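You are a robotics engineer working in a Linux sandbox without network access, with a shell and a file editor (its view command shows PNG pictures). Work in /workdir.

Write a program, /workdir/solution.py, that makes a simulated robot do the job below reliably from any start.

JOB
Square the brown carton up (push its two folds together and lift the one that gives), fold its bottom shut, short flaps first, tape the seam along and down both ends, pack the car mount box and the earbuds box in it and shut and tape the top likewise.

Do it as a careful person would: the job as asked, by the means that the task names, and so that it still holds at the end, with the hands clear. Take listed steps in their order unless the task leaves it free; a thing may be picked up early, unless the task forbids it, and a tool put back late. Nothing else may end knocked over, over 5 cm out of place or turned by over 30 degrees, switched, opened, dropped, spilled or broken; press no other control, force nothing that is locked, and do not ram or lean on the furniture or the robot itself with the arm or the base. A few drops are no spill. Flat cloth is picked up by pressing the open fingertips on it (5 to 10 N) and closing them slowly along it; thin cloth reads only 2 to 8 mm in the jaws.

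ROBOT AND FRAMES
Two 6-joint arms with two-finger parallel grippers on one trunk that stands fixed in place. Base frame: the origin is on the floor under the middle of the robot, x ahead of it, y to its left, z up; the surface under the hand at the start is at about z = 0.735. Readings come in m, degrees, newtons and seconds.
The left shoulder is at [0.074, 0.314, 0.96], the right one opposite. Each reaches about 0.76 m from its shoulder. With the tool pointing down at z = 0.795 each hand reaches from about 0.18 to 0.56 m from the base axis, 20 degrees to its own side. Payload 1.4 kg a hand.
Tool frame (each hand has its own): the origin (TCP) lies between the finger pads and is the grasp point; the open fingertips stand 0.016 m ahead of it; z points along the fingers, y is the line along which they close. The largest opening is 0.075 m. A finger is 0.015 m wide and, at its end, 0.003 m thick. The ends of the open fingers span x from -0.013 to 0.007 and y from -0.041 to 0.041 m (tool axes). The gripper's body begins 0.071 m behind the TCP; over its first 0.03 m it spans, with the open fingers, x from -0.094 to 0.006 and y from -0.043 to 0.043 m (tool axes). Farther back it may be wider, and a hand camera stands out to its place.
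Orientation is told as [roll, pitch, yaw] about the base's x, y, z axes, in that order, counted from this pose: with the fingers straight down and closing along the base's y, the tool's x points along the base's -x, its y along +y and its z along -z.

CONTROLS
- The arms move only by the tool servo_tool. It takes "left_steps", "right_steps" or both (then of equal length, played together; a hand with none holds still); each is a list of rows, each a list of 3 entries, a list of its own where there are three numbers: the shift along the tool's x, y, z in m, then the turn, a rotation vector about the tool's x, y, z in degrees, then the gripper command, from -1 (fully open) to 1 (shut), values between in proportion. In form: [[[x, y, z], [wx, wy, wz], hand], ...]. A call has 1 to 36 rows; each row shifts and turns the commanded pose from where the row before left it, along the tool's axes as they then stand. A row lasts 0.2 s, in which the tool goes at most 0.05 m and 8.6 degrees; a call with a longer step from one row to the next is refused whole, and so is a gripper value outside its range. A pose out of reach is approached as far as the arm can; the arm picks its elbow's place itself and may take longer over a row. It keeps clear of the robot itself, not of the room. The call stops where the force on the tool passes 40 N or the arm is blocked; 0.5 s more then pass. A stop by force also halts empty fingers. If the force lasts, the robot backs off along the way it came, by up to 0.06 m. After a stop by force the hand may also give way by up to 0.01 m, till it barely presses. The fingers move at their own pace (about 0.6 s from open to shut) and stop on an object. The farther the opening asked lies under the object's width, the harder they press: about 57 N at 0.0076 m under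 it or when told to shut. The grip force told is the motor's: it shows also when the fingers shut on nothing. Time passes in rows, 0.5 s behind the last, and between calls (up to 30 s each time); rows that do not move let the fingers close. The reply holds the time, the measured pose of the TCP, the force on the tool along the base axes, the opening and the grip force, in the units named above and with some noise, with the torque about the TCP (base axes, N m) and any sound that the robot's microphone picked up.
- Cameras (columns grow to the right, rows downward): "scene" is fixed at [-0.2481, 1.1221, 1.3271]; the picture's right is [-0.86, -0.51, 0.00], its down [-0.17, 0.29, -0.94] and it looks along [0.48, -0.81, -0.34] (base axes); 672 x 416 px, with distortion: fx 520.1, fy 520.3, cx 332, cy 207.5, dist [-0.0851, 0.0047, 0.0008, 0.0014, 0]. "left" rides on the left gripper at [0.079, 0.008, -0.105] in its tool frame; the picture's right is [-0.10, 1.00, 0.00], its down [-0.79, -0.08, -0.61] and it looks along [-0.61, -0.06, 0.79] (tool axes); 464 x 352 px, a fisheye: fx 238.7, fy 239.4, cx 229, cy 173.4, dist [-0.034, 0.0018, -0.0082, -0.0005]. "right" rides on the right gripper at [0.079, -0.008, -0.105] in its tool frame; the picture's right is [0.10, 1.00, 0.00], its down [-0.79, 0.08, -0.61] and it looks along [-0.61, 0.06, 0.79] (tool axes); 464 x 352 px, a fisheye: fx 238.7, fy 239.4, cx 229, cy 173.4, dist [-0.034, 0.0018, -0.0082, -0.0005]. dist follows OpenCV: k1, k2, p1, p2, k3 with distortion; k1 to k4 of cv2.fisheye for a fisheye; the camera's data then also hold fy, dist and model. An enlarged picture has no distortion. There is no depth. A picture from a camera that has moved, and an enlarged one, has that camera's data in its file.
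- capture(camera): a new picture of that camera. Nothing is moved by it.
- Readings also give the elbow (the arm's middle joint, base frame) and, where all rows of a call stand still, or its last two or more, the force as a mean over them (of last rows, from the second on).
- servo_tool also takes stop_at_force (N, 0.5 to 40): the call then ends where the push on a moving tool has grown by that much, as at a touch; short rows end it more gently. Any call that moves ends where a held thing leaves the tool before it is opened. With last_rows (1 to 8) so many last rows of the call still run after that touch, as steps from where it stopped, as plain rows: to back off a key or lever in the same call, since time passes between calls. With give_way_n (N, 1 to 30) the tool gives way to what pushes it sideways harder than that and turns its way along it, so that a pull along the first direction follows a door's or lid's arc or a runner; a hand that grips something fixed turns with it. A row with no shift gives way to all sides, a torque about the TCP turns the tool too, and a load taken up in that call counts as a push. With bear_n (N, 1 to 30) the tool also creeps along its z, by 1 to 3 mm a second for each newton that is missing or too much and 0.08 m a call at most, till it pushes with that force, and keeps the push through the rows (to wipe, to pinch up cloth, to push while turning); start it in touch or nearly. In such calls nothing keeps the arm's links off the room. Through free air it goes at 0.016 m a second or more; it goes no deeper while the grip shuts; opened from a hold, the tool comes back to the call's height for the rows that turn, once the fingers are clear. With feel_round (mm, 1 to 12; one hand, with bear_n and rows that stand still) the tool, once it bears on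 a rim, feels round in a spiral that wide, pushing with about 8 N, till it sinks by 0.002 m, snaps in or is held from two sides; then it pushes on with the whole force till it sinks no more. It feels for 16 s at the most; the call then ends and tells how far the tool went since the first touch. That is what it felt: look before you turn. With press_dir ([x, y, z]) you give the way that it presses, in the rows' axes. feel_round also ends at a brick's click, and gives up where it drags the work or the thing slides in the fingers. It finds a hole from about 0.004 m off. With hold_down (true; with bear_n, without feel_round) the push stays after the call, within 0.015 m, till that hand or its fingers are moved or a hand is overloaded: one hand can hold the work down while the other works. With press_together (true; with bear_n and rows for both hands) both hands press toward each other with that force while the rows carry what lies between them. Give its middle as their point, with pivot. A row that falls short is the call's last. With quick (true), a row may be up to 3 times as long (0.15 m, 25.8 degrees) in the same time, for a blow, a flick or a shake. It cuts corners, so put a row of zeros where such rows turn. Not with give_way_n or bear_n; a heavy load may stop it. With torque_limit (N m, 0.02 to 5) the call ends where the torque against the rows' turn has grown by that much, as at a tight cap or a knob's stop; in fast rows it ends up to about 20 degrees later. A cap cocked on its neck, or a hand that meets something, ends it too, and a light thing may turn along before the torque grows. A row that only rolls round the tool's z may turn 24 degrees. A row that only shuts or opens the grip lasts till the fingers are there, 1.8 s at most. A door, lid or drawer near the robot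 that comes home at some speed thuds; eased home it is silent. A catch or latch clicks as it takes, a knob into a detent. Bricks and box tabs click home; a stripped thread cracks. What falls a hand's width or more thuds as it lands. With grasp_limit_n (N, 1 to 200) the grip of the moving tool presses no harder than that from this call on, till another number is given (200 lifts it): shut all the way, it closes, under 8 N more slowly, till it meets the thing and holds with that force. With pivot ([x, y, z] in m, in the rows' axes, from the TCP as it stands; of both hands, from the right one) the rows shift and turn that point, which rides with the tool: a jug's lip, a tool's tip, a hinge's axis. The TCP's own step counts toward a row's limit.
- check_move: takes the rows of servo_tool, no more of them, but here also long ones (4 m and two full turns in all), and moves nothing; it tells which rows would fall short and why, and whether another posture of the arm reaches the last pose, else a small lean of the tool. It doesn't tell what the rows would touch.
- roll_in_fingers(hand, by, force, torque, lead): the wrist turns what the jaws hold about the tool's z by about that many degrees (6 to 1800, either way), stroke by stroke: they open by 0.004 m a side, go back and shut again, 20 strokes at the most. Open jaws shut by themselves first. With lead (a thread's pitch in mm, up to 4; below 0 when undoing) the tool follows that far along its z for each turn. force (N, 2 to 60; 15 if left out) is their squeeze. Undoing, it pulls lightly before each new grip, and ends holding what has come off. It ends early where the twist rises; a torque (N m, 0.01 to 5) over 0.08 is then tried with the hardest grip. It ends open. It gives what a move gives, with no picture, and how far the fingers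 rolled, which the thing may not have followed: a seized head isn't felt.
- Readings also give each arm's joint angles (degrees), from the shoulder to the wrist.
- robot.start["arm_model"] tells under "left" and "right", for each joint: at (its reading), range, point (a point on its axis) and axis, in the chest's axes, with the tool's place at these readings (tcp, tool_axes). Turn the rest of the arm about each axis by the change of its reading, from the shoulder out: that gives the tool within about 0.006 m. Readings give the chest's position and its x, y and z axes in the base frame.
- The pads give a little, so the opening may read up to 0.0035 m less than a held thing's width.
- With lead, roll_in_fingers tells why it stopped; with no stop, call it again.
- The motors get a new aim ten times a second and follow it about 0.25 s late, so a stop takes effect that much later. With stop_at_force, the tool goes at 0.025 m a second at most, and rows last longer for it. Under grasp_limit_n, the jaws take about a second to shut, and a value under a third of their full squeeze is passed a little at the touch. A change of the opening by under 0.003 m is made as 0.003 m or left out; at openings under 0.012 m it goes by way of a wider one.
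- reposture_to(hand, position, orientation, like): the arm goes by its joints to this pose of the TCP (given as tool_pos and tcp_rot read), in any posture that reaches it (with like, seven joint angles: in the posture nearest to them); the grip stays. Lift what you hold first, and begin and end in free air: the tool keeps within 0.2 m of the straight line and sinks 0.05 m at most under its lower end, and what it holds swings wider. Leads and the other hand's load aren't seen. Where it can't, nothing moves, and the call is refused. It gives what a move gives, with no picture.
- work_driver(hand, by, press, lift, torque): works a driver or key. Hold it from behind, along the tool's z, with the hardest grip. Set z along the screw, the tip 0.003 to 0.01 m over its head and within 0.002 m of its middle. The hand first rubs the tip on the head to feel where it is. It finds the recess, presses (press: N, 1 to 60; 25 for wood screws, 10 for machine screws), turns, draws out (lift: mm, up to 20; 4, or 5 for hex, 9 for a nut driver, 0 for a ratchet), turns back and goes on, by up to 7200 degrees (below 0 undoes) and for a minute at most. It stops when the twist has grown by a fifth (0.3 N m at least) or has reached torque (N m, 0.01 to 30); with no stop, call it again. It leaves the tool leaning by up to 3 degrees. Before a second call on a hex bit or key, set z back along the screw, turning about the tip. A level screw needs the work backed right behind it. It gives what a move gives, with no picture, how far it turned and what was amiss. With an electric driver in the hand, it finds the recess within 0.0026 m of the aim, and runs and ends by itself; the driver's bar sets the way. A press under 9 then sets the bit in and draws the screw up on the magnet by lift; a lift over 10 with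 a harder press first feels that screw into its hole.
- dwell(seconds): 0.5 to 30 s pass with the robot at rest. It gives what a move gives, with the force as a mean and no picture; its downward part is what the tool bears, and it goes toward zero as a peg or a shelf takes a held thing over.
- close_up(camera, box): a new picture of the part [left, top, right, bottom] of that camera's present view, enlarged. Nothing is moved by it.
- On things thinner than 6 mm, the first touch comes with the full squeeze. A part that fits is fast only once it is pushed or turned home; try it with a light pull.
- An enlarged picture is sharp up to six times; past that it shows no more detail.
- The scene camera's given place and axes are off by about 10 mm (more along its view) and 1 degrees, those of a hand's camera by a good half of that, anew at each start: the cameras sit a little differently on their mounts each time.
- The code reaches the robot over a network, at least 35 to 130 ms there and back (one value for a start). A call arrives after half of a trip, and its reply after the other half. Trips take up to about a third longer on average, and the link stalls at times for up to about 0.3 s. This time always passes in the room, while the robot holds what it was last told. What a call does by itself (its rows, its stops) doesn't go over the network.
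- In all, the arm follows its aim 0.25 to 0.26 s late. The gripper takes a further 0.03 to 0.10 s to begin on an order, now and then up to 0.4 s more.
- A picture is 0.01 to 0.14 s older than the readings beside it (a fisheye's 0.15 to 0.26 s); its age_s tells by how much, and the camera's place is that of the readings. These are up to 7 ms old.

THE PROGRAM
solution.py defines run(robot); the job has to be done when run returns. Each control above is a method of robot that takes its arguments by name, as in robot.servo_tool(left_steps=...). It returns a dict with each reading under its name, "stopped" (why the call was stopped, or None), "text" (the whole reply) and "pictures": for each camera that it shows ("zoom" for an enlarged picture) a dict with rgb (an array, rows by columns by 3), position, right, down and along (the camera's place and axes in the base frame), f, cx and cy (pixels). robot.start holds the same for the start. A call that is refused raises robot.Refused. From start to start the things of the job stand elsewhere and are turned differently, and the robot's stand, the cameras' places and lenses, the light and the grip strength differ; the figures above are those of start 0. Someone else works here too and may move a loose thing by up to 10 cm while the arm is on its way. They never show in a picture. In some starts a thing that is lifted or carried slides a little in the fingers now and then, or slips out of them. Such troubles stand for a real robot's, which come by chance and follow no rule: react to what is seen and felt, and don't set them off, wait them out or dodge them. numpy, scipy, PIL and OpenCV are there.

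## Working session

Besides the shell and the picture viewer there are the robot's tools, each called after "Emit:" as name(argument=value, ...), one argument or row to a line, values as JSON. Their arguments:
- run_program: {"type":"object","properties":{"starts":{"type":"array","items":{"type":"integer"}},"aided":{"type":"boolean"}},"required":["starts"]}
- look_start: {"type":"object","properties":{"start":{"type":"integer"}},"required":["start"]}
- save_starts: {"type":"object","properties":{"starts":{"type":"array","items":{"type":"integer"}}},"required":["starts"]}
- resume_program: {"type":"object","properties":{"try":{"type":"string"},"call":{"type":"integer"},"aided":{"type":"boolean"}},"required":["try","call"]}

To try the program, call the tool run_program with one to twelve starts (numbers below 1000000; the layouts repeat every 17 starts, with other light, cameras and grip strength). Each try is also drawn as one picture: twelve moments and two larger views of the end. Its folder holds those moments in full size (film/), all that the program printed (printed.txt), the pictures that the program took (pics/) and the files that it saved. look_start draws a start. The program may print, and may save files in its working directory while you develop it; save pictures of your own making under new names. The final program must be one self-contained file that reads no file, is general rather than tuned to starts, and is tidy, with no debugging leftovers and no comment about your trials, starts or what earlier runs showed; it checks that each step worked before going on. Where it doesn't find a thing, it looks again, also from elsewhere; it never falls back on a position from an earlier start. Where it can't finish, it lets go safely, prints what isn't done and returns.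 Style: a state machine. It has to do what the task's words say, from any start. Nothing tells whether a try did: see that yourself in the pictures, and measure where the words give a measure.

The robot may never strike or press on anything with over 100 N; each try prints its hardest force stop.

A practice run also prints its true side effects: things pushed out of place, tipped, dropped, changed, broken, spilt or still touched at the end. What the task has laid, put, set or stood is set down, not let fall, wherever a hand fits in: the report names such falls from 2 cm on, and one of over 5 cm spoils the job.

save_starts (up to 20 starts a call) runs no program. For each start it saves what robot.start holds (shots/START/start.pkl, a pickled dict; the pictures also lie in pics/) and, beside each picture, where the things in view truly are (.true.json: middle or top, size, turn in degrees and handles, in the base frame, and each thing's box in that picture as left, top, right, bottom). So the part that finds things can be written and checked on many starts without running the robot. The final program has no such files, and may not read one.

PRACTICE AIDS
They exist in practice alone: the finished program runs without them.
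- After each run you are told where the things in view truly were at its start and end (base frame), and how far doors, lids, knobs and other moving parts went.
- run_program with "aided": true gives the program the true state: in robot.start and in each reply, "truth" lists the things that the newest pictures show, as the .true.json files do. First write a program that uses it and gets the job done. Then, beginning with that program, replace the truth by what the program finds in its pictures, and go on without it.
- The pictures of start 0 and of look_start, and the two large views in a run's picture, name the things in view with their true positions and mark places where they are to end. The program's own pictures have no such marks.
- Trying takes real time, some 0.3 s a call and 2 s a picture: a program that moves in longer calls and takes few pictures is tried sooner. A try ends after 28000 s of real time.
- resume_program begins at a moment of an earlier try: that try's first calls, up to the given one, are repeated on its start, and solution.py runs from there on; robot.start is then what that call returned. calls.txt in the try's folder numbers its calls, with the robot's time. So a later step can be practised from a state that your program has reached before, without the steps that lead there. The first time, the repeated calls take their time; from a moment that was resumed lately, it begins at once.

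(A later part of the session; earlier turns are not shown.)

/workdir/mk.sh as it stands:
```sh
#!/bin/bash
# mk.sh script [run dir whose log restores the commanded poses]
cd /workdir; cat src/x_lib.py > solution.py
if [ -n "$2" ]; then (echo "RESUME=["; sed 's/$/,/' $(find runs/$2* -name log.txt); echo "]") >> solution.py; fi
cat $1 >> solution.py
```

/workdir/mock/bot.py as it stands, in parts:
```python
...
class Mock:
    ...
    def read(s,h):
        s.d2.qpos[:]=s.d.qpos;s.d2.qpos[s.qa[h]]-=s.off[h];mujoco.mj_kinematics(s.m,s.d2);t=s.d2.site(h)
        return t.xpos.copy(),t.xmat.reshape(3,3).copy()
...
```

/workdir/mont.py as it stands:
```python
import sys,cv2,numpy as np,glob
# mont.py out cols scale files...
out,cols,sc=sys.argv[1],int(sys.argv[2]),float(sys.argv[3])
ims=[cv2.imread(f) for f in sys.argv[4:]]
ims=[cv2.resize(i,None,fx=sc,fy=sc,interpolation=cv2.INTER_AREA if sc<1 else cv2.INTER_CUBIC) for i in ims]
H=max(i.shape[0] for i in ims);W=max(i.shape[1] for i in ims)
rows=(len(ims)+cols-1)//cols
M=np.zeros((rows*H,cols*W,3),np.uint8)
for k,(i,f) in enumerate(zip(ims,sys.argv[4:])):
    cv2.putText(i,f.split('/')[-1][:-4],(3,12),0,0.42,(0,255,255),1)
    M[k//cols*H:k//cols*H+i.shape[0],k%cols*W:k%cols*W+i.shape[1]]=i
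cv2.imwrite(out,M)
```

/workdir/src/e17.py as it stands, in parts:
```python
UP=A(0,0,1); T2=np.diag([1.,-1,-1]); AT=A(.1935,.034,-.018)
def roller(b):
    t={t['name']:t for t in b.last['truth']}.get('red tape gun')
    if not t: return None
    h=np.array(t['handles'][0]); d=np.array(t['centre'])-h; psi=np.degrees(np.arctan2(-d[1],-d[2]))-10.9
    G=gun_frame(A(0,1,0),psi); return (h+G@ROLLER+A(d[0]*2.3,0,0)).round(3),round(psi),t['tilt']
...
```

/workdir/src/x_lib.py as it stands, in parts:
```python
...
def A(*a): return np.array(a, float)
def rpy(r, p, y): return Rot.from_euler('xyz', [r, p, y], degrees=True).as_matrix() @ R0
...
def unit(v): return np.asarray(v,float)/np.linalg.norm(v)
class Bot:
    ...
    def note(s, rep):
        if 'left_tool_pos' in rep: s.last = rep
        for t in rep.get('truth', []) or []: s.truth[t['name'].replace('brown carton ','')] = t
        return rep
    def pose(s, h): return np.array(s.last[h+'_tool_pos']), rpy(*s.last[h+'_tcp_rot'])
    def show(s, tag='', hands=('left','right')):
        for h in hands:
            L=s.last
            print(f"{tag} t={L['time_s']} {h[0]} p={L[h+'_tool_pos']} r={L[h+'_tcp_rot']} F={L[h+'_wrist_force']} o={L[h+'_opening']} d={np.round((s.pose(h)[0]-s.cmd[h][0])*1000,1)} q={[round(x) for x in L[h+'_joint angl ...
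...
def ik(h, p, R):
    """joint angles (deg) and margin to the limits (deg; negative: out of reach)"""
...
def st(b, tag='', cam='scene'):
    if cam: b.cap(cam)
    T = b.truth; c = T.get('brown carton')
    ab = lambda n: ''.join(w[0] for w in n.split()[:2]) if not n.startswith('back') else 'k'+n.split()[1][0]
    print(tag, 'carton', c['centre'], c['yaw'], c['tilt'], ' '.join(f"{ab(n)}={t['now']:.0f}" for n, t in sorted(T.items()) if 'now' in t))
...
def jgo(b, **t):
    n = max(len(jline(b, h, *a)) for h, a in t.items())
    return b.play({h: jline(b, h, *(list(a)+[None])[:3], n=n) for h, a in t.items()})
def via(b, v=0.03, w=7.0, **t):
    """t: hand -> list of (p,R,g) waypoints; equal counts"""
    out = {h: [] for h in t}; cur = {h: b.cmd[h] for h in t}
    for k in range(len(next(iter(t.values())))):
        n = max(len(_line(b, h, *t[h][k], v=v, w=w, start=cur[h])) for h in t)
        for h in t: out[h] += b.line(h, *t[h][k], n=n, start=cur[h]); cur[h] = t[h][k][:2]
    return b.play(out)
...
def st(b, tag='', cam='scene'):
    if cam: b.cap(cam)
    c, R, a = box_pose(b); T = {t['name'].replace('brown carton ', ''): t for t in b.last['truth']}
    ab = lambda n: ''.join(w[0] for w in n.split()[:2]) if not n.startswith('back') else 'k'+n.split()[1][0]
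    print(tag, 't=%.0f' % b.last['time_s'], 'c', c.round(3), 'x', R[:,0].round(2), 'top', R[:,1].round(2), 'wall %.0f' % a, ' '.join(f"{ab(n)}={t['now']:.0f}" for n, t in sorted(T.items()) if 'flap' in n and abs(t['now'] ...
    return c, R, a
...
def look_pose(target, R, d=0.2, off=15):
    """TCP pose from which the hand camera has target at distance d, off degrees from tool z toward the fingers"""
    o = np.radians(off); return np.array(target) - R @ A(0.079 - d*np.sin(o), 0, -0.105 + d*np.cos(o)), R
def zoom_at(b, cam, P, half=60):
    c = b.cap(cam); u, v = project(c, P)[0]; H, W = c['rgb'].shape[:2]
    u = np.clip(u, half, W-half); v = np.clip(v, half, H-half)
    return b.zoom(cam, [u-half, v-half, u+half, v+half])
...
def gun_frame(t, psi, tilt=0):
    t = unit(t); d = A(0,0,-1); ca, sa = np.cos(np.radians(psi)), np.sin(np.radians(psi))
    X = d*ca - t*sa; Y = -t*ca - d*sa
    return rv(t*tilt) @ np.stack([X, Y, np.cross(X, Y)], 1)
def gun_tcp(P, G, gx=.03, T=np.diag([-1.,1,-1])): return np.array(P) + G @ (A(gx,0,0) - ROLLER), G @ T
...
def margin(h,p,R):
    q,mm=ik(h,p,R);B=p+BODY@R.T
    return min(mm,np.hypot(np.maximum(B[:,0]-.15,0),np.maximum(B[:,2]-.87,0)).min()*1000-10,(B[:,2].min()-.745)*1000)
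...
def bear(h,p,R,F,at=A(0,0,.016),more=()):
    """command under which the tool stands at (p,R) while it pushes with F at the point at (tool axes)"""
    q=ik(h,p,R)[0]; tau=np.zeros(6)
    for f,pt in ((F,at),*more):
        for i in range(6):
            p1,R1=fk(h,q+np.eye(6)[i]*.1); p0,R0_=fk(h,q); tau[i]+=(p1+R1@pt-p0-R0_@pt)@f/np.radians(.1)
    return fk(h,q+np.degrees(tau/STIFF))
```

View /workdir/v/m.png

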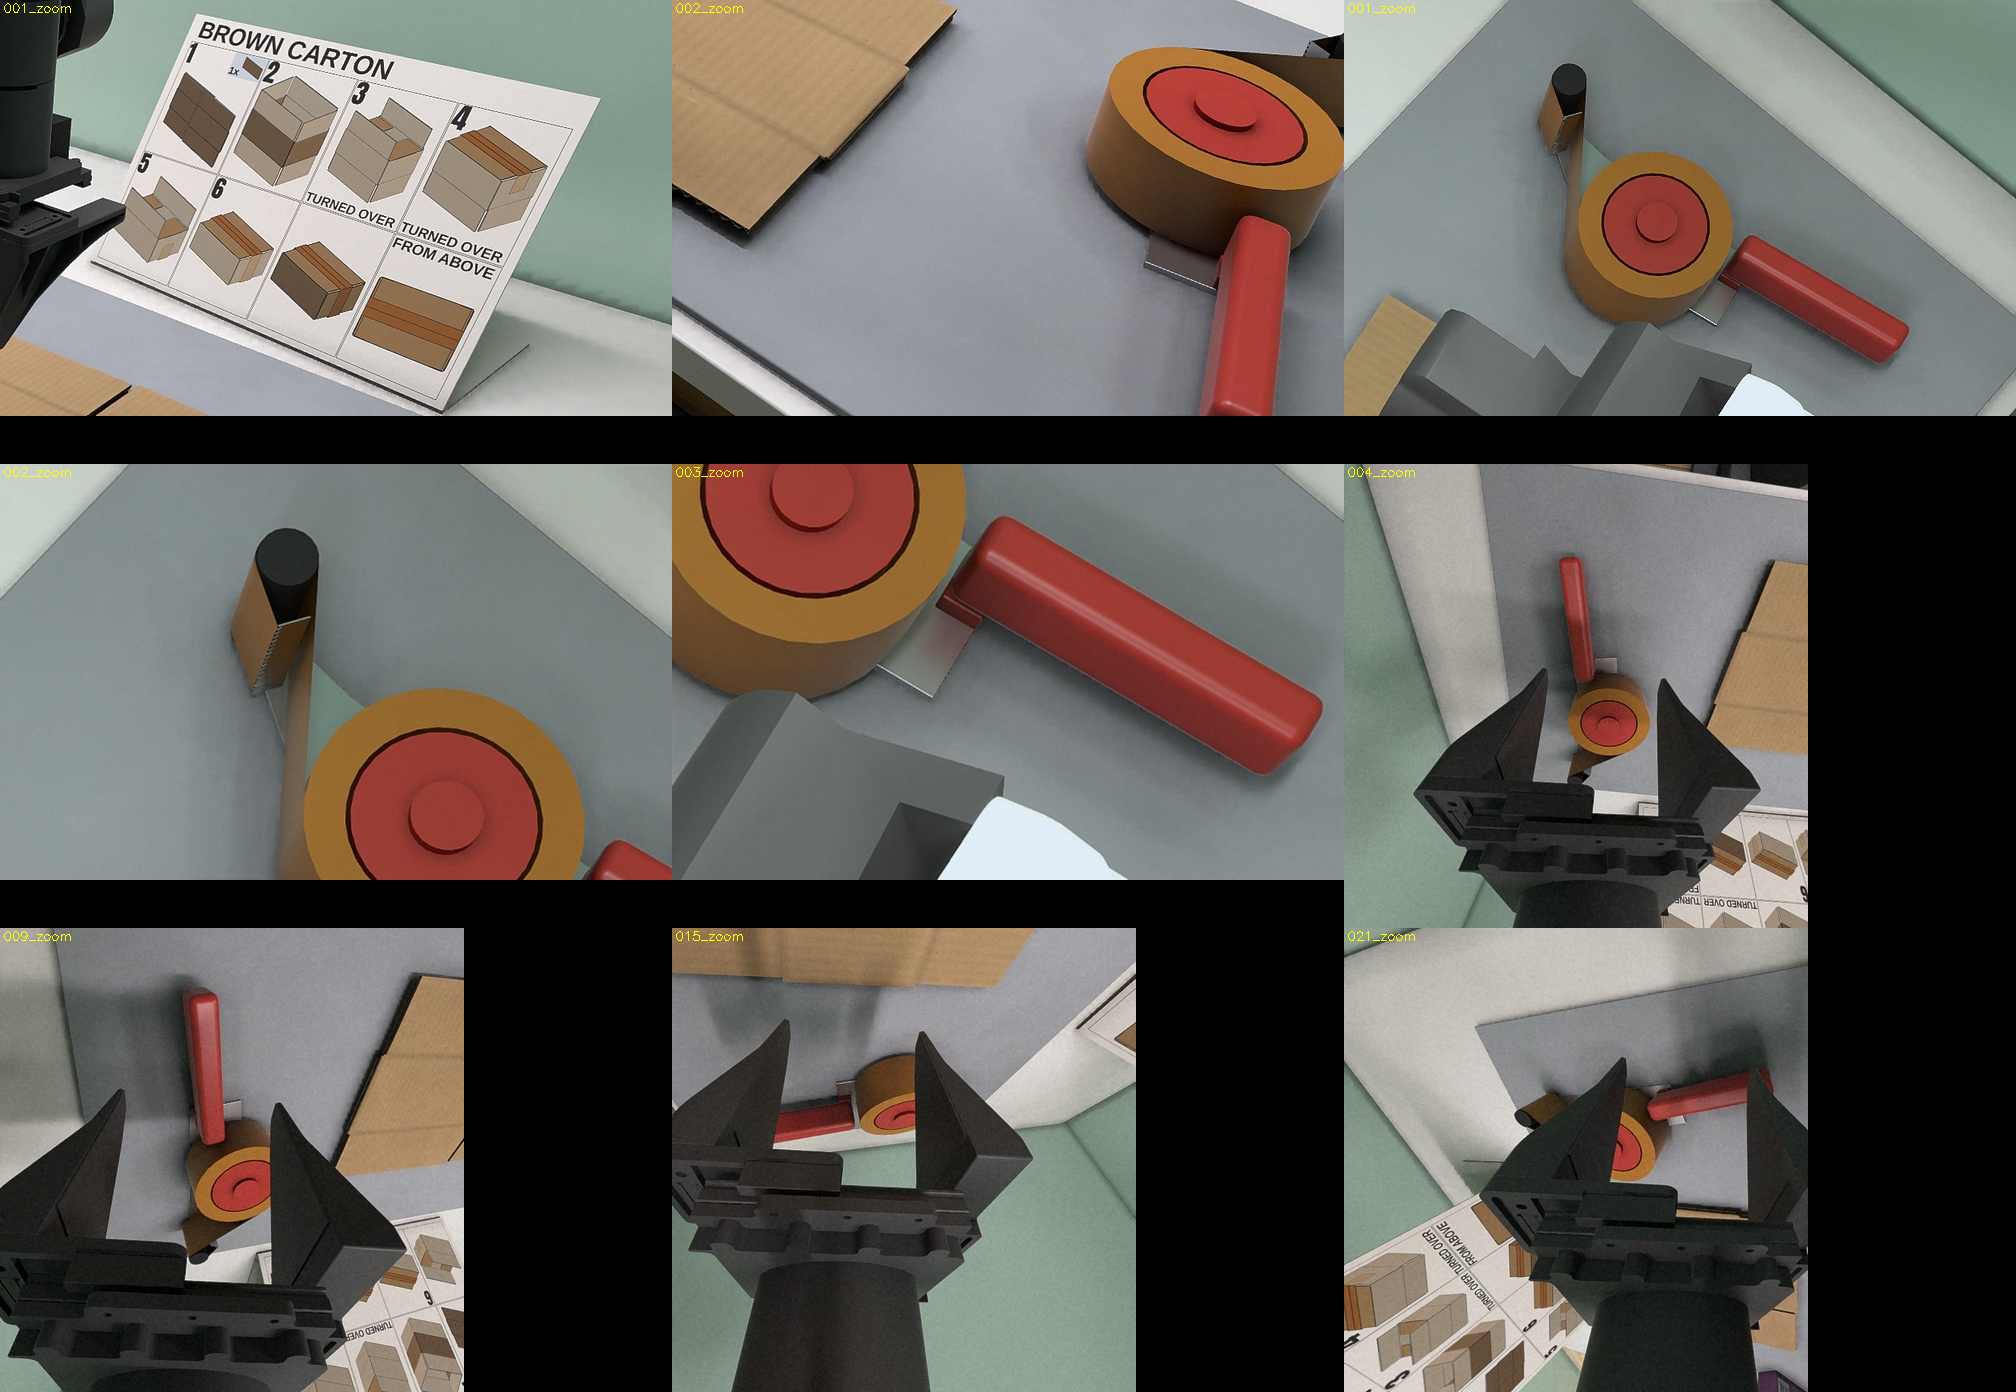

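```bash
cd /workdir; tail -5 runs/031_start0/calls.txt; python3 - <<'E'
import re
s=open('src/x_lib.py').read()
s=s.replace("""        if 'left_tool_pos' in rep: s.last = rep
""","""        if 'left_tool_pos' in rep: s.last = rep
        if rep is not s.r.start:
            for k in rep:
                if 'sound' in k or 'heard' in k: print('SOUND', k, rep[k])
""")
open('src/x_lib.py','w').write(s)
E
head -8 src/e17.py > src/e18.py; sed -i '$d' src/e18.py; cat >> src/e18.py <<'E'
    def G(s,z,psi,Fs=0,Fz=0):
        p,Rr=gun_tcp(e+u*s+UP*z+A(.014,-.004,.019),gun_frame(u,psi),T=T2)
        return (*bear('right',p,Rr,u*Fs-UP*Fz,AT),1)
    def rep(tag): b.show(tag,['right']); print('   ',roller(b))
    def look(tag): rep(tag); st(b,'   ',None); zoom_at(b,'left',e+u*.15,75)
    via(b,left=[(*look_pose(e+u*.15,rpy(0,-58,-35),.25,8),-1)])
    r=via(b,v=.006,w=4,right=[G(.18,.06,-20,3,0)]); look('fwd'); print(r['text'])
    r=via(b,v=.006,w=4,right=[G(.19,.03,-45,3,0)]); look('lean'); print(r['text'][-200:])
    r=via(b,v=.006,w=4,right=[G(.20,.018,-48,4,3)]); look('down'); print(r['text'][-200:])
    r=via(b,v=.006,w=4,right=[G(.22,.018,-48,4,3)]); look('drag'); print(r['text'][-200:])
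    r=via(b,v=.006,w=4,right=[G(.22,.08,-30,0,0)]); look('lift'); print(r['text'][-200:])
E
head -9 src/e18.py | tail -4; ./mk.sh src/e18.py 031
```

```text
144 251.3 s capture
145 251.5 s close_up
146 257.5 s servo_tool
147 257.7 s capture
148 257.8 s close_up
    G=gun_frame(A(0,1,0),psi); return (h+G@ROLLER+A(d[0]*2.3,0,0)).round(3),round(psi),t['tilt']
def run(robot):
    def G(s,z,psi,Fs=0,Fz=0):
        p,Rr=gun_tcp(e+u*s+UP*z+A(.014,-.004,.019),gun_frame(u,psi),T=T2)
```

Emit:
resume_program(
  try="031_start0",
  call=148,
  aided=true,
)

```text
start 0: the program crashed; ended at 258 s after 0 calls; force stops 0; side effects: tape gun is still touched; picture: runs/032_start0/film.png
truly, at the start (base frame, m): brown carton middle [0.435, -0.01, 0.743], turned -90.0 degrees; car mount box middle [0.335, 0.272, 0.765], turned -138.0 degrees; brown carton inside top [0.39, -0.01, 0.819], turned -90.0 degrees; earbuds box middle [0.555, 0.281, 0.757], turned 176.0 degrees; red tape gun middle [0.479, -0.436, 0.77], turned 10.0 degrees; brown carton right bottom flap middle [0.35, -0.196, 0.745], turned to -0.0 degrees (shut 90.0, open 0.0); brown carton back bottom flap middle [0.346, -0.16, 0.752], turned to 0.0 degrees (shut 90.0, open 0.0); short pink lead middle [0.519, 0.688, 0.737]; brown carton back wall middle [0.435, -0.16, 0.752], turned to 178.0 degrees (shut 90.0, open 0.0); short blue lead middle [0.519, 0.773, 0.737]; narrow pink plug middle [0.602, 0.669, 0.739], turned -90.0 degrees; brown carton back top flap middle [0.524, -0.16, 0.752], turned to 0.0 degrees (shut 90.0, open 0.0); wide pink plug middle [0.601, 0.709, 0.739], turned -90.0 degrees; short white lead middle [0.519, 0.858, 0.737]; narrow blue plug middle [0.602, 0.754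, 0.739], turned -90.0 degrees; wide blue plug middle [0.601, 0.794, 0.739], turned -90.0 degrees
truly, at the end (base frame, m): brown carton middle [0.36, 0.04, 0.867], turned -93.0 degrees; car mount box middle [0.335, 0.273, 0.765], turned -138.0 degrees; brown carton inside top [0.437, 0.036, 0.912], turned -93.0 degrees; earbuds box middle [0.555, 0.281, 0.757], turned 176.0 degrees; red tape gun middle [0.422, -0.045, 1.087], turned 93.0 degrees; brown carton left bottom flap middle [0.439, 0.107, 0.909], turned to 98.0 degrees (shut 90.0, open 0.0); brown carton front bottom flap middle [0.399, 0.038, 0.918], turned to 90.5 degrees (shut 90.0, open 0.0); brown carton back bottom flap middle [0.475, 0.028, 0.918], turned to 90.4 degrees (shut 90.0, open 0.0); brown carton left wall middle [0.443, 0.144, 0.867], turned to 87.5 degrees (shut 90.0, open 0.0); brown carton back wall middle [0.513, 0.026, 0.867], turned to 92.5 degrees (shut 90.0, open 0.0); brown carton left top flap middle [0.443, 0.144, 0.783], turned to -0.0 degrees (shut 90.0, open 0.0); brown carton front top flap middle [0.362, 0.04, 0.779], turned to 2.4 degrees (shut 90.0, open 0.0); packing board middle [0.485, -0.085, 0.738], turned -90.0 degrees
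truly, parts that move: brown carton right bottom flap turns from 90 (shut) to 0 (open) degrees: -0 at the start, -0 to -0 on the way, -0 at the end; brown carton back bottom flap turns from 90 (shut) to 0 (open) degrees: 0 at the start, 0 to 90.5 on the way, 90.4 at the end; brown carton back wall turns from 90 (shut) to 0 (open) degrees: 178 at the start, 92.5 to 178 on the way, 92.5 at the end; brown carton back top flap turns from 90 (shut) to 0 (open) degrees: 0 at the start, 0 to 0 on the way, 0 at the end; brown carton left bottom flap turns from 90 (shut) to 0 (open) degrees: 98.1 at the start, 98 to 98.1 on the way, 98 at the end; brown carton front bottom flap turns from 90 (shut) to 0 (open) degrees: 89.4 at the start, 89.4 to 90.5 on the way, 90.5 at the end; brown carton left wall turns from 90 (shut) to 0 (open) degrees: 87.5 at the start, 87.5 to 87.5 on the way, 87.5 at the end; brown carton left top flap turns from 90 (shut) to 0 (open) degrees: -0 at the start, -0 to -0 on the way, -0 at the end
Traceback (most recent call last):
  File "solution.py", line 224, in run
    via(b,left=[(*look_pose(e+u*.15,rpy(0,-58,-35),.25,8),-1)])
        ^
NameError: name 'b' is not defined
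```

```bash
cd /workdir; sed -i 's/^def run(robot):$/def run(robot):\n    b = Bot(robot); c,R,a=st(b,"s0"); u=unit(-R[:,0]*[1,1,0]); e=c-u*.114+UP*.053; print(e,roller(b))/' src/e18.py; ./mk.sh src/e18.py 031; python3 -m py_compile solution.py
```

```text
(no output)
```

Emit:
resume_program(
  try="031_start0",
  call=148,
  aided=true,
)

```text
start 0: the program ran to its end; ended at 278 s after 17 calls; force stops 0; side effects: tape gun is still touched; picture: runs/033_start0/film.png
truly, at the start (base frame, m): brown carton middle [0.435, -0.01, 0.743], turned -90.0 degrees; car mount box middle [0.335, 0.272, 0.765], turned -138.0 degrees; brown carton inside top [0.39, -0.01, 0.819], turned -90.0 degrees; earbuds box middle [0.555, 0.281, 0.757], turned 176.0 degrees; red tape gun middle [0.479, -0.436, 0.77], turned 10.0 degrees; brown carton right bottom flap middle [0.35, -0.196, 0.745], turned to -0.0 degrees (shut 90.0, open 0.0); brown carton back bottom flap middle [0.346, -0.16, 0.752], turned to 0.0 degrees (shut 90.0, open 0.0); short pink lead middle [0.519, 0.688, 0.737]; brown carton back wall middle [0.435, -0.16, 0.752], turned to 178.0 degrees (shut 90.0, open 0.0); short blue lead middle [0.519, 0.773, 0.737]; narrow pink plug middle [0.602, 0.669, 0.739], turned -90.0 degrees; brown carton back top flap middle [0.524, -0.16, 0.752], turned to 0.0 degrees (shut 90.0, open 0.0); wide pink plug middle [0.601, 0.709, 0.739], turned -90.0 degrees; short white lead middle [0.519, 0.858, 0.737]; narrow blue plug middle [0.602, 0.754, 0.739], turned -90.0 degrees; wide blue plug middle [0.601, 0.794, 0.739], turned -90.0 degrees
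truly, at the end (base frame, m): brown carton middle [0.36, 0.04, 0.867], turned -93.0 degrees; car mount box middle [0.335, 0.273, 0.765], turned -138.0 degrees; brown carton inside top [0.436, 0.036, 0.912], turned -93.0 degrees; earbuds box middle [0.555, 0.281, 0.757], turned 176.0 degrees; red tape gun middle [0.426, 0.027, 1.074], turned 90.0 degrees; brown carton left bottom flap middle [0.439, 0.107, 0.909], turned to 98.0 degrees (shut 90.0, open 0.0); brown carton front bottom flap middle [0.398, 0.038, 0.918], turned to 90.5 degrees (shut 90.0, open 0.0); brown carton left wall middle [0.443, 0.145, 0.867], turned to 87.5 degrees (shut 90.0, open 0.0); brown carton back bottom flap middle [0.475, 0.028, 0.918], turned to 90.3 degrees (shut 90.0, open 0.0); brown carton right bottom flap middle [0.434, -0.041, 0.91], turned to 96.5 degrees (shut 90.0, open 0.0); brown carton back wall middle [0.513, 0.026, 0.867], turned to 92.5 degrees (shut 90.0, open 0.0); brown carton left top flap middle [0.443, 0.145, 0.783], turned to -0.0 degrees (shut 90.0, open 0.0); brown carton front top flap middle [0.361, 0.04, 0.779], turned to 2.5 degrees (shut 90.0, open 0.0); packing board middle [0.485, -0.085, 0.738], turned -90.0 degrees
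truly, parts that move: brown carton right bottom flap turns from 90 (shut) to 0 (open) degrees: -0 at the start, -0 to 96.5 on the way, 96.5 at the end; brown carton back bottom flap turns from 90 (shut) to 0 (open) degrees: 0 at the start, 0 to 90.4 on the way, 90.3 at the end; brown carton back wall turns from 90 (shut) to 0 (open) degrees: 178 at the start, 92.5 to 178 on the way, 92.5 at the end; brown carton back top flap turns from 90 (shut) to 0 (open) degrees: 0 at the start, 0 to 0 on the way, 0 at the end; brown carton left bottom flap turns from 90 (shut) to 0 (open) degrees: 98 at the start, 98 to 98 on the way, 98 at the end; brown carton front bottom flap turns from 90 (shut) to 0 (open) degrees: 90.5 at the start, 90.5 to 90.5 on the way, 90.5 at the end; brown carton left wall turns from 90 (shut) to 0 (open) degrees: 87.5 at the start, 87.5 to 87.5 on the way, 87.5 at the end; brown carton left top flap turns from 90 (shut) to 0 (open) degrees: -0 at the start, -0 to -0 on the way, -0 at the end
elbow: [0.0081, 0.3297, 1.2111]
right_tool_pos: [0.443, 0.0126, 1.1332]
right_tcp_rot: [74.5, -72.3, -74.7]
right_wrist_force: [-1.8, -3.9, -5.5]
right_torque: [-0.12, 0.03, -0.01]
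right_opening: 0.0218
right_finger_force: 56.7
right_joint angles: [53.5, 5.8, 0.0, 103.4, -11.5, 142.8, 23.3]
right_elbow: [0.0879, -0.2621, 1.2229]
right joints allow a turn about the tool's z of: [90.0, -140.0]
chest position: [0.0, -0.0002, 0.9601]
chest axes: [[1.0, 0.0, -0.0001], [0.0, 1.0, 0.0], [0.0001, 0.0, 1.0]]
lean t=267.4 r p=[0.4378, -0.0395, 1.0502] r=[82.8, -49.0, -84.6] F=[0.8, 2.6, -0.6] o=0.0218 d=[ -5.1   2.3 -42.4] q=[47, 0, 0, 132, -35, 137, 46] 
    (array([0.417, 0.12 , 0.946]), -43, 89)
    t=267 c [0.437 0.033 0.867] x [-0.05 -1.    0.  ] top [-0. -0. -1.] wall 88 kb=90 fb=90 ft=2 lb=98
ow: [0.0732, -0.2859, 1.2239]
right joints allow a turn about the tool's z of: [70.0, -160.0]
chest position: [-0.0001, -0.0002, 0.9601]
chest axes: [[1.0, 0.0, 0.0], [0.0, 1.0, 0.0], [0.0, 0.0, 1.0]]
down t=270.3 r p=[0.4375, -0.0381, 1.0468] r=[85.7, -46.3, -86.8] F=[-1.1, -0.9, 4.3] o=0.0218 d=[-1.4 -0.5  9.3] q=[47, 1, 0, 134, -41, 137, 47] 
    (array([0.422, 0.125, 0.952]), -46, 91)
    t=270 c [0.438 0.033 0.867] x [-0.05 -1.   -0.  ] top [-0.  0. -1.] wall 88 kb=90 fb=90 ft=2 lb=98
0.077, -0.282, 1.2238]
right joints allow a turn about the tool's z of: [70.0, -160.0]
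chest position: [-0.0001, -0.0002, 0.9601]
chest axes: [[1.0, 0.0, 0.0], [0.0, 1.0, 0.0001], [0.0, -0.0001, 1.0]]
SOUND heard snap
drag t=272.0 r p=[0.4393, -0.024, 1.0465] r=[86.2, -45.2, -88.2] F=[-1.2, -4.3, 4.1] o=0.0218 d=[-0.5 -6.5  8.9] q=[49, 4, 0, 131, -41, 140, 48] 
    (array([0.428, 0.142, 0.957]), -48, 91)
    t=272 c [0.439 0.033 0.867] x [-0.05 -1.   -0.  ] top [-0.  0. -1.] wall 88 kb=90 fb=90 lb=98
, -0.271, 1.2232]
right joints allow a turn about the tool's z of: [70.0, -160.0]
chest position: [-0.0001, -0.0002, 0.9601]
chest axes: [[1.0, 0.0, 0.0], [0.0, 1.0, 0.0], [0.0, 0.0, 1.0]]
heard: snap
lift t=277.5 r p=[0.4469, 0.011, 1.1262] r=[76.3, -66.2, -80.2] F=[-1.0, -3.6, -5.5] o=0.0218 d=[ -2.7   2.5 -43.6] q=[53, 7, 0, 103, -10, 146, 31] 
    (array([0.425, 0.13 , 0.979]), -26, 88)
    t=278 c [0.437 0.033 0.867] x [-0.05 -1.   -0.  ] top [-0.  0. -1.] wall 88 kb=90 fb=90 ft=2 lb=98
: [0.091, -0.2579, 1.2221]
right joints allow a turn about the tool's z of: [80.0, -150.0]
chest position: [0.0, -0.0002, 0.9601]
chest axes: [[1.0, 0.0, -0.0001], [0.0, 1.0, 0.0], [0.0001, 0.0, 1.0]]
```

```bash
cd /workdir; python3 mont.py v/m.png 3 1 runs/033_start0/pics/*_zoom.png; head -12 runs/033_start0/printed.txt
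```

```text
s0 t=258 c [0.437 0.033 0.867] x [-0.05 -1.    0.  ] top [-0. -0. -1.] wall 88 kb=90 fb=90 ft=2 lb=98
[ 0.4306 -0.0812  0.9202] (array([0.418, 0.042, 0.976]), -16, 88)
fwd t=262.9 r p=[0.443, 0.0126, 1.1332] r=[74.5, -72.3, -74.7] F=[-1.8, -3.9, -5.5] o=0.0218 d=[ -2.8  -0.  -48.7] q=[54, 6, 0, 103, -12, 143, 23] 
    (array([0.421, 0.113, 0.974]), -19, 89)
    t=263 c [0.437 0.033 0.867] x [-0.05 -1.    0.  ] top [-0. -0. -1.] wall 88 kb=90 fb=90 ft=2 lb=98
time_s: 262.9
left_tool_pos: [0.353, 0.1288, 0.9966]
left_tcp_rot: [4.2, -47.7, -38.2]
left_wrist_force: [1.6, -0.6, 1.4]
left_torque: [0.02, 0.06, -0.02]
left_opening: 0.0748
left_finger_force: 0.1
```

View /workdir/v/m.png

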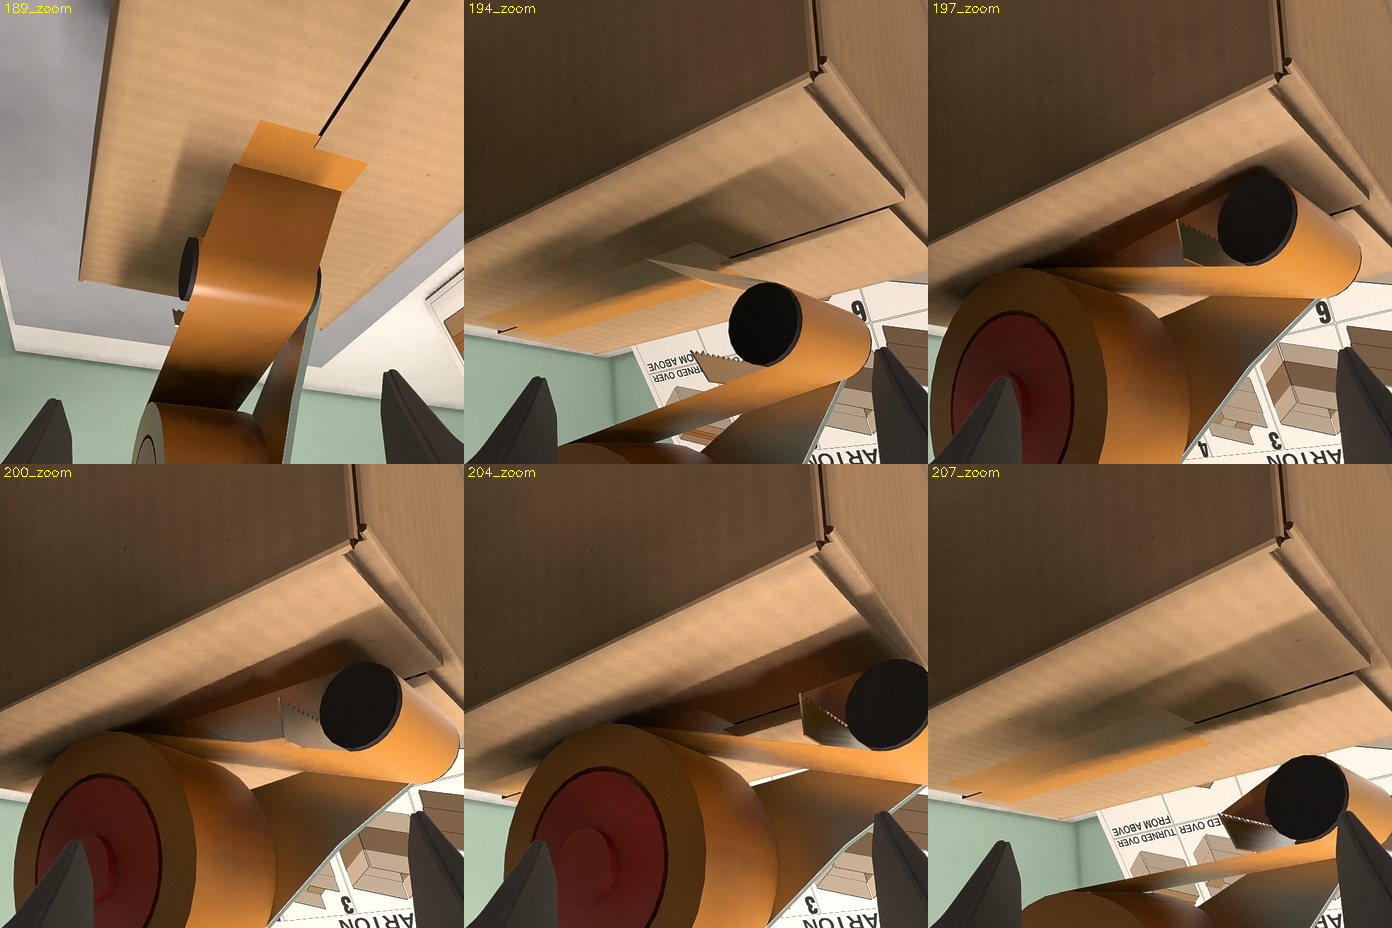

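```bash
cd /workdir; tail -2 runs/033_start0/calls.txt; head -7 src/e18.py > src/e19.py; cat >> src/e19.py <<'E'
    b = Bot(robot); c,R,a=st(b,"s0",None); u=unit(-R[:,0]*[1,1,0]); e=c-u*.114+UP*.053
    via(b,right=[(*gun_tcp(c+A(0,-.3,.08),gun_frame(u,-10),T=T2),1)])
    best=max(((margin('left',*look_pose(e,rpy(r,p,y),.2,10)),r,p,y) for r in range(-60,61,10) for p in range(-70,20,10) for y in range(-180,180,15) if (rpy(r,p,y)@A(-.17,0,.98))@unit(A(.5,.5,-.7))>.96))
    print(best); P=look_pose(e,rpy(*best[1:]),.2,10); print(P[0])
    via(b,left=[(A(.33,.05,1.05),rpy(0,-45,-20),-1)]); jgo(b,left=(*P,-1)); zoom_at(b,'left',e,75)
E
sed -n 6,9p src/e19.py; ./mk.sh src/e19.py 033; python3 -m py_compile solution.py; python3 - <<'E'
exec(open('/workdir/src/x_lib.py').read())
e=A(.43,-.081,.92)
best=max(((margin('left',*look_pose(e,rpy(r,p,y),.2,10)),r,p,y) for r in range(-60,61,10) for p in range(-70,20,10) for y in range(-180,180,15) if (rpy(r,p,y)@A(-.17,0,.98))@unit(A(.5,.5,-.7))>.96))
print(best,look_pose(e,rpy(*best[1:]),.2,10)[0], ik('left',*look_pose(e,rpy(*best[1:]),.2,10)))
E
```

```text
164 277.6 s capture
165 277.8 s close_up
    G=gun_frame(A(0,1,0),psi); return (h+G@ROLLER+A(d[0]*2.3,0,0)).round(3),round(psi),t['tilt']
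def run(robot):
    b = Bot(robot); c,R,a=st(b,"s0",None); u=unit(-R[:,0]*[1,1,0]); e=c-u*.114+UP*.053
    via(b,right=[(*gun_tcp(c+A(0,-.3,.08),gun_frame(u,-10),T=T2),1)])
(np.float64(-1.5723867313317186), -30, -20, 75) [ 0.3893 -0.0552  1.01  ] (array([ 54.1172,  30.8745,  62.468 ,  72.7801, 123.0425, 119.5724]), np.float64(-1.5723867313317186))
```

```bash
cd /workdir; sed -i 's/unit(A(.5,.5,-.7))>.96/unit(A(.6,.42,-.65))>.975/' src/e19.py; ./mk.sh src/e19.py 033; python3 - <<'E'
exec(open('/workdir/src/x_lib.py').read())
e=A(.43,-.081,.92)
best=max(((margin('left',*look_pose(e,rpy(r,p,y),.2,10)),r,p,y) for r in range(-60,61,10) for p in range(-70,20,10) for y in range(-180,180,15) if (rpy(r,p,y)@A(-.17,0,.98))@unit(A(.6,.42,-.65))>.975))
print(best,look_pose(e,rpy(*best[1:]),.2,10)[0], ik('left',*look_pose(e,rpy(*best[1:]),.2,10)))
E
```

```text
(np.float64(0.1712788410768411), -40, -30, 75) [ 0.3737 -0.0627  1.0031] (array([ 60.464 ,  27.6264,  73.1698,  64.2005, 136.6205, 117.8287]), np.float64(0.1712788410768411))
```

Emit:
resume_program(
  try="033_start0",
  call=165,
  aided=true,
)

```text
start 0: the program ran to its end; ended at 285 s after 5 calls; force stops 0; side effects: tape gun is still touched; picture: runs/034_start0/film.png
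truly, at the start (base frame, m): brown carton middle [0.435, -0.01, 0.743], turned -90.0 degrees; car mount box middle [0.335, 0.272, 0.765], turned -138.0 degrees; brown carton inside top [0.39, -0.01, 0.819], turned -90.0 degrees; earbuds box middle [0.555, 0.281, 0.757], turned 176.0 degrees; red tape gun middle [0.479, -0.436, 0.77], turned 10.0 degrees; brown carton right bottom flap middle [0.35, -0.196, 0.745], turned to -0.0 degrees (shut 90.0, open 0.0); brown carton back bottom flap middle [0.346, -0.16, 0.752], turned to 0.0 degrees (shut 90.0, open 0.0); short pink lead middle [0.519, 0.688, 0.737]; brown carton back wall middle [0.435, -0.16, 0.752], turned to 178.0 degrees (shut 90.0, open 0.0); short blue lead middle [0.519, 0.773, 0.737]; narrow pink plug middle [0.602, 0.669, 0.739], turned -90.0 degrees; brown carton back top flap middle [0.524, -0.16, 0.752], turned to 0.0 degrees (shut 90.0, open 0.0); wide pink plug middle [0.601, 0.709, 0.739], turned -90.0 degrees; short white lead middle [0.519, 0.858, 0.737]; narrow blue plug middle [0.602, 0.754, 0.739], turned -90.0 degrees; wide blue plug middle [0.601, 0.794, 0.739], turned -90.0 degrees
truly, at the end (base frame, m): brown carton middle [0.36, 0.04, 0.867], turned -93.0 degrees; car mount box middle [0.335, 0.273, 0.765], turned -138.0 degrees; brown carton inside top [0.436, 0.036, 0.912], turned -93.0 degrees; earbuds box middle [0.555, 0.281, 0.757], turned 176.0 degrees; brown carton right bottom flap middle [0.434, -0.041, 0.91], turned to 96.5 degrees (shut 90.0, open 0.0); brown carton front bottom flap middle [0.398, 0.038, 0.918], turned to 90.5 degrees (shut 90.0, open 0.0); red tape gun middle [0.407, -0.338, 1.046], turned 110.0 degrees; brown carton right wall middle [0.43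, -0.079, 0.867], turned to 87.5 degrees (shut 90.0, open 0.0); brown carton back bottom flap middle [0.475, 0.028, 0.918], turned to 90.3 degrees (shut 90.0, open 0.0); brown carton right top flap middle [0.43, -0.079, 0.783], turned to 0.0 degrees (shut 90.0, open 0.0); brown carton left bottom flap middle [0.439, 0.107, 0.909], turned to 98.0 degrees (shut 90.0, open 0.0); brown carton back wall middle [0.513, 0.026, 0.867], turned to 92.5 degrees (shut 90.0, open 0.0); brown carton front top flap middle [0.361, 0.04, 0.779], turned to 2.5 degrees (shut 90.0, open 0.0); brown carton left wall middle [0.443, 0.145, 0.867], turned to 87.5 degrees (shut 90.0, open 0.0); packing board middle [0.485, -0.085, 0.738], turned -90.0 degrees; brown carton left top flap middle [0.443, 0.145, 0.783], turned to -0.0 degrees (shut 90.0, open 0.0)
truly, parts that move: brown carton right bottom flap turns from 90 (shut) to 0 (open) degrees: -0 at the start, -0 to 96.5 on the way, 96.5 at the end; brown carton back bottom flap turns from 90 (shut) to 0 (open) degrees: 0 at the start, 0 to 90.4 on the way, 90.3 at the end; brown carton back wall turns from 90 (shut) to 0 (open) degrees: 178 at the start, 92.5 to 178 on the way, 92.5 at the end; brown carton back top flap turns from 90 (shut) to 0 (open) degrees: 0 at the start, 0 to 0 on the way, 0 at the end; brown carton left bottom flap turns from 90 (shut) to 0 (open) degrees: 98 at the start, 98 to 98 on the way, 98 at the end; brown carton front bottom flap turns from 90 (shut) to 0 (open) degrees: 90.5 at the start, 90.5 to 90.5 on the way, 90.5 at the end; brown carton left wall turns from 90 (shut) to 0 (open) degrees: 87.5 at the start, 87.5 to 87.5 on the way, 87.5 at the end; brown carton left top flap turns from 90 (shut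) to 0 (open) degrees: -0 at the start, -0 to -0 on the way, -0 at the end
s0 t=278 c [0.437 0.033 0.867] x [-0.05 -1.   -0.  ] top [-0.  0. -1.] wall 88 kb=90 fb=90 ft=2 lb=98
(np.float64(0.30692219029704404), -40, -30, 75)
[ 0.3744 -0.0625  1.0034]
!! reach left [ 0.374 -0.063  1.003] [-40. -30.  75.] [ 60.  28.  73.  64. 137. 118.] 0.3
!! reach left [ 0.374 -0.063  1.003] [-40. -30.  75.] [ 60.  28.  73.  64. 137. 118.] 0.3
```

```bash
cd /workdir; python3 mont.py v/m.png 2 1.3 runs/034_start0/pics/*.png; ls runs/034_start0/pics; grep -E "wall|^up|^top|^along|array" runs/030_start0/printed.txt
```

```text
208_zoom.json
208_zoom.png
212_left.json
212_left.png
213_zoom.json
213_zoom.png
s0 t=221 c [0.436 0.032 0.867] x [-0.05 -1.   -0.  ] top [-0.  0. -1.] wall 88 kb=90 fb=88 lb=98 rb=97
[ 0.4295 -0.0814  0.9202] (array([ 0.416, -0.144,  0.898]), 11, 89)
wall t=223.5 r p=[0.4535, -0.0982, 1.0651] r=[-68.7, -80.3, 66.2] F=[-1.9, -6.6, -4.6] o=0.0218 d=[ -1.1 -16.4 -48.3] q=[43, -2, 0, 129, -32, 136, -5] 
    (array([ 0.432, -0.09 ,  0.882]), 8, 91) ['car mount box', 'earbuds box', 'red tape gun', 'packing board']
up t=226.9 r p=[0.4599, -0.079, 1.1486] r=[-94.2, -86.4, 93.3] F=[-0.5, -0.2, -5.9] o=0.0218 d=[  6.4   3.8 -43.2] q=[44, -4, 0, 115, -21, 135, -4] 
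    (array([ 0.451, -0.05 ,  0.968]), 2, 94) ['car mount box', 'earbuds box', 'red tape gun', 'packing board']
top t=230.7 r p=[0.4613, -0.0462, 1.1323] r=[-84.3, -79.4, 82.2] F=[-0.1, -1.7, 3.1] o=0.0218 d=[ 5.   1.7 17.6] q=[49, 3, 0, 110, -22, 141, -9] 
    (array([ 0.444, -0.04 ,  0.943]), 8, 92) ['car mount box', 'earbuds box', 'red tape gun', 'packing board']
along t=233.0 r p=[0.4662, -0.0022, 1.1333] r=[-87.1, -80.7, 85.7] F=[-0.1, -3.1, 0.0] o=0.0218 d=[ 8.  -1.  14.3] q=[52, 11, 0, 102, -22, 144, -9] 
    (array([0.451, 0.011, 0.943]), 6, 93) ['car mount box', 'earbuds box', 'red tape gun', 'packing board']
```

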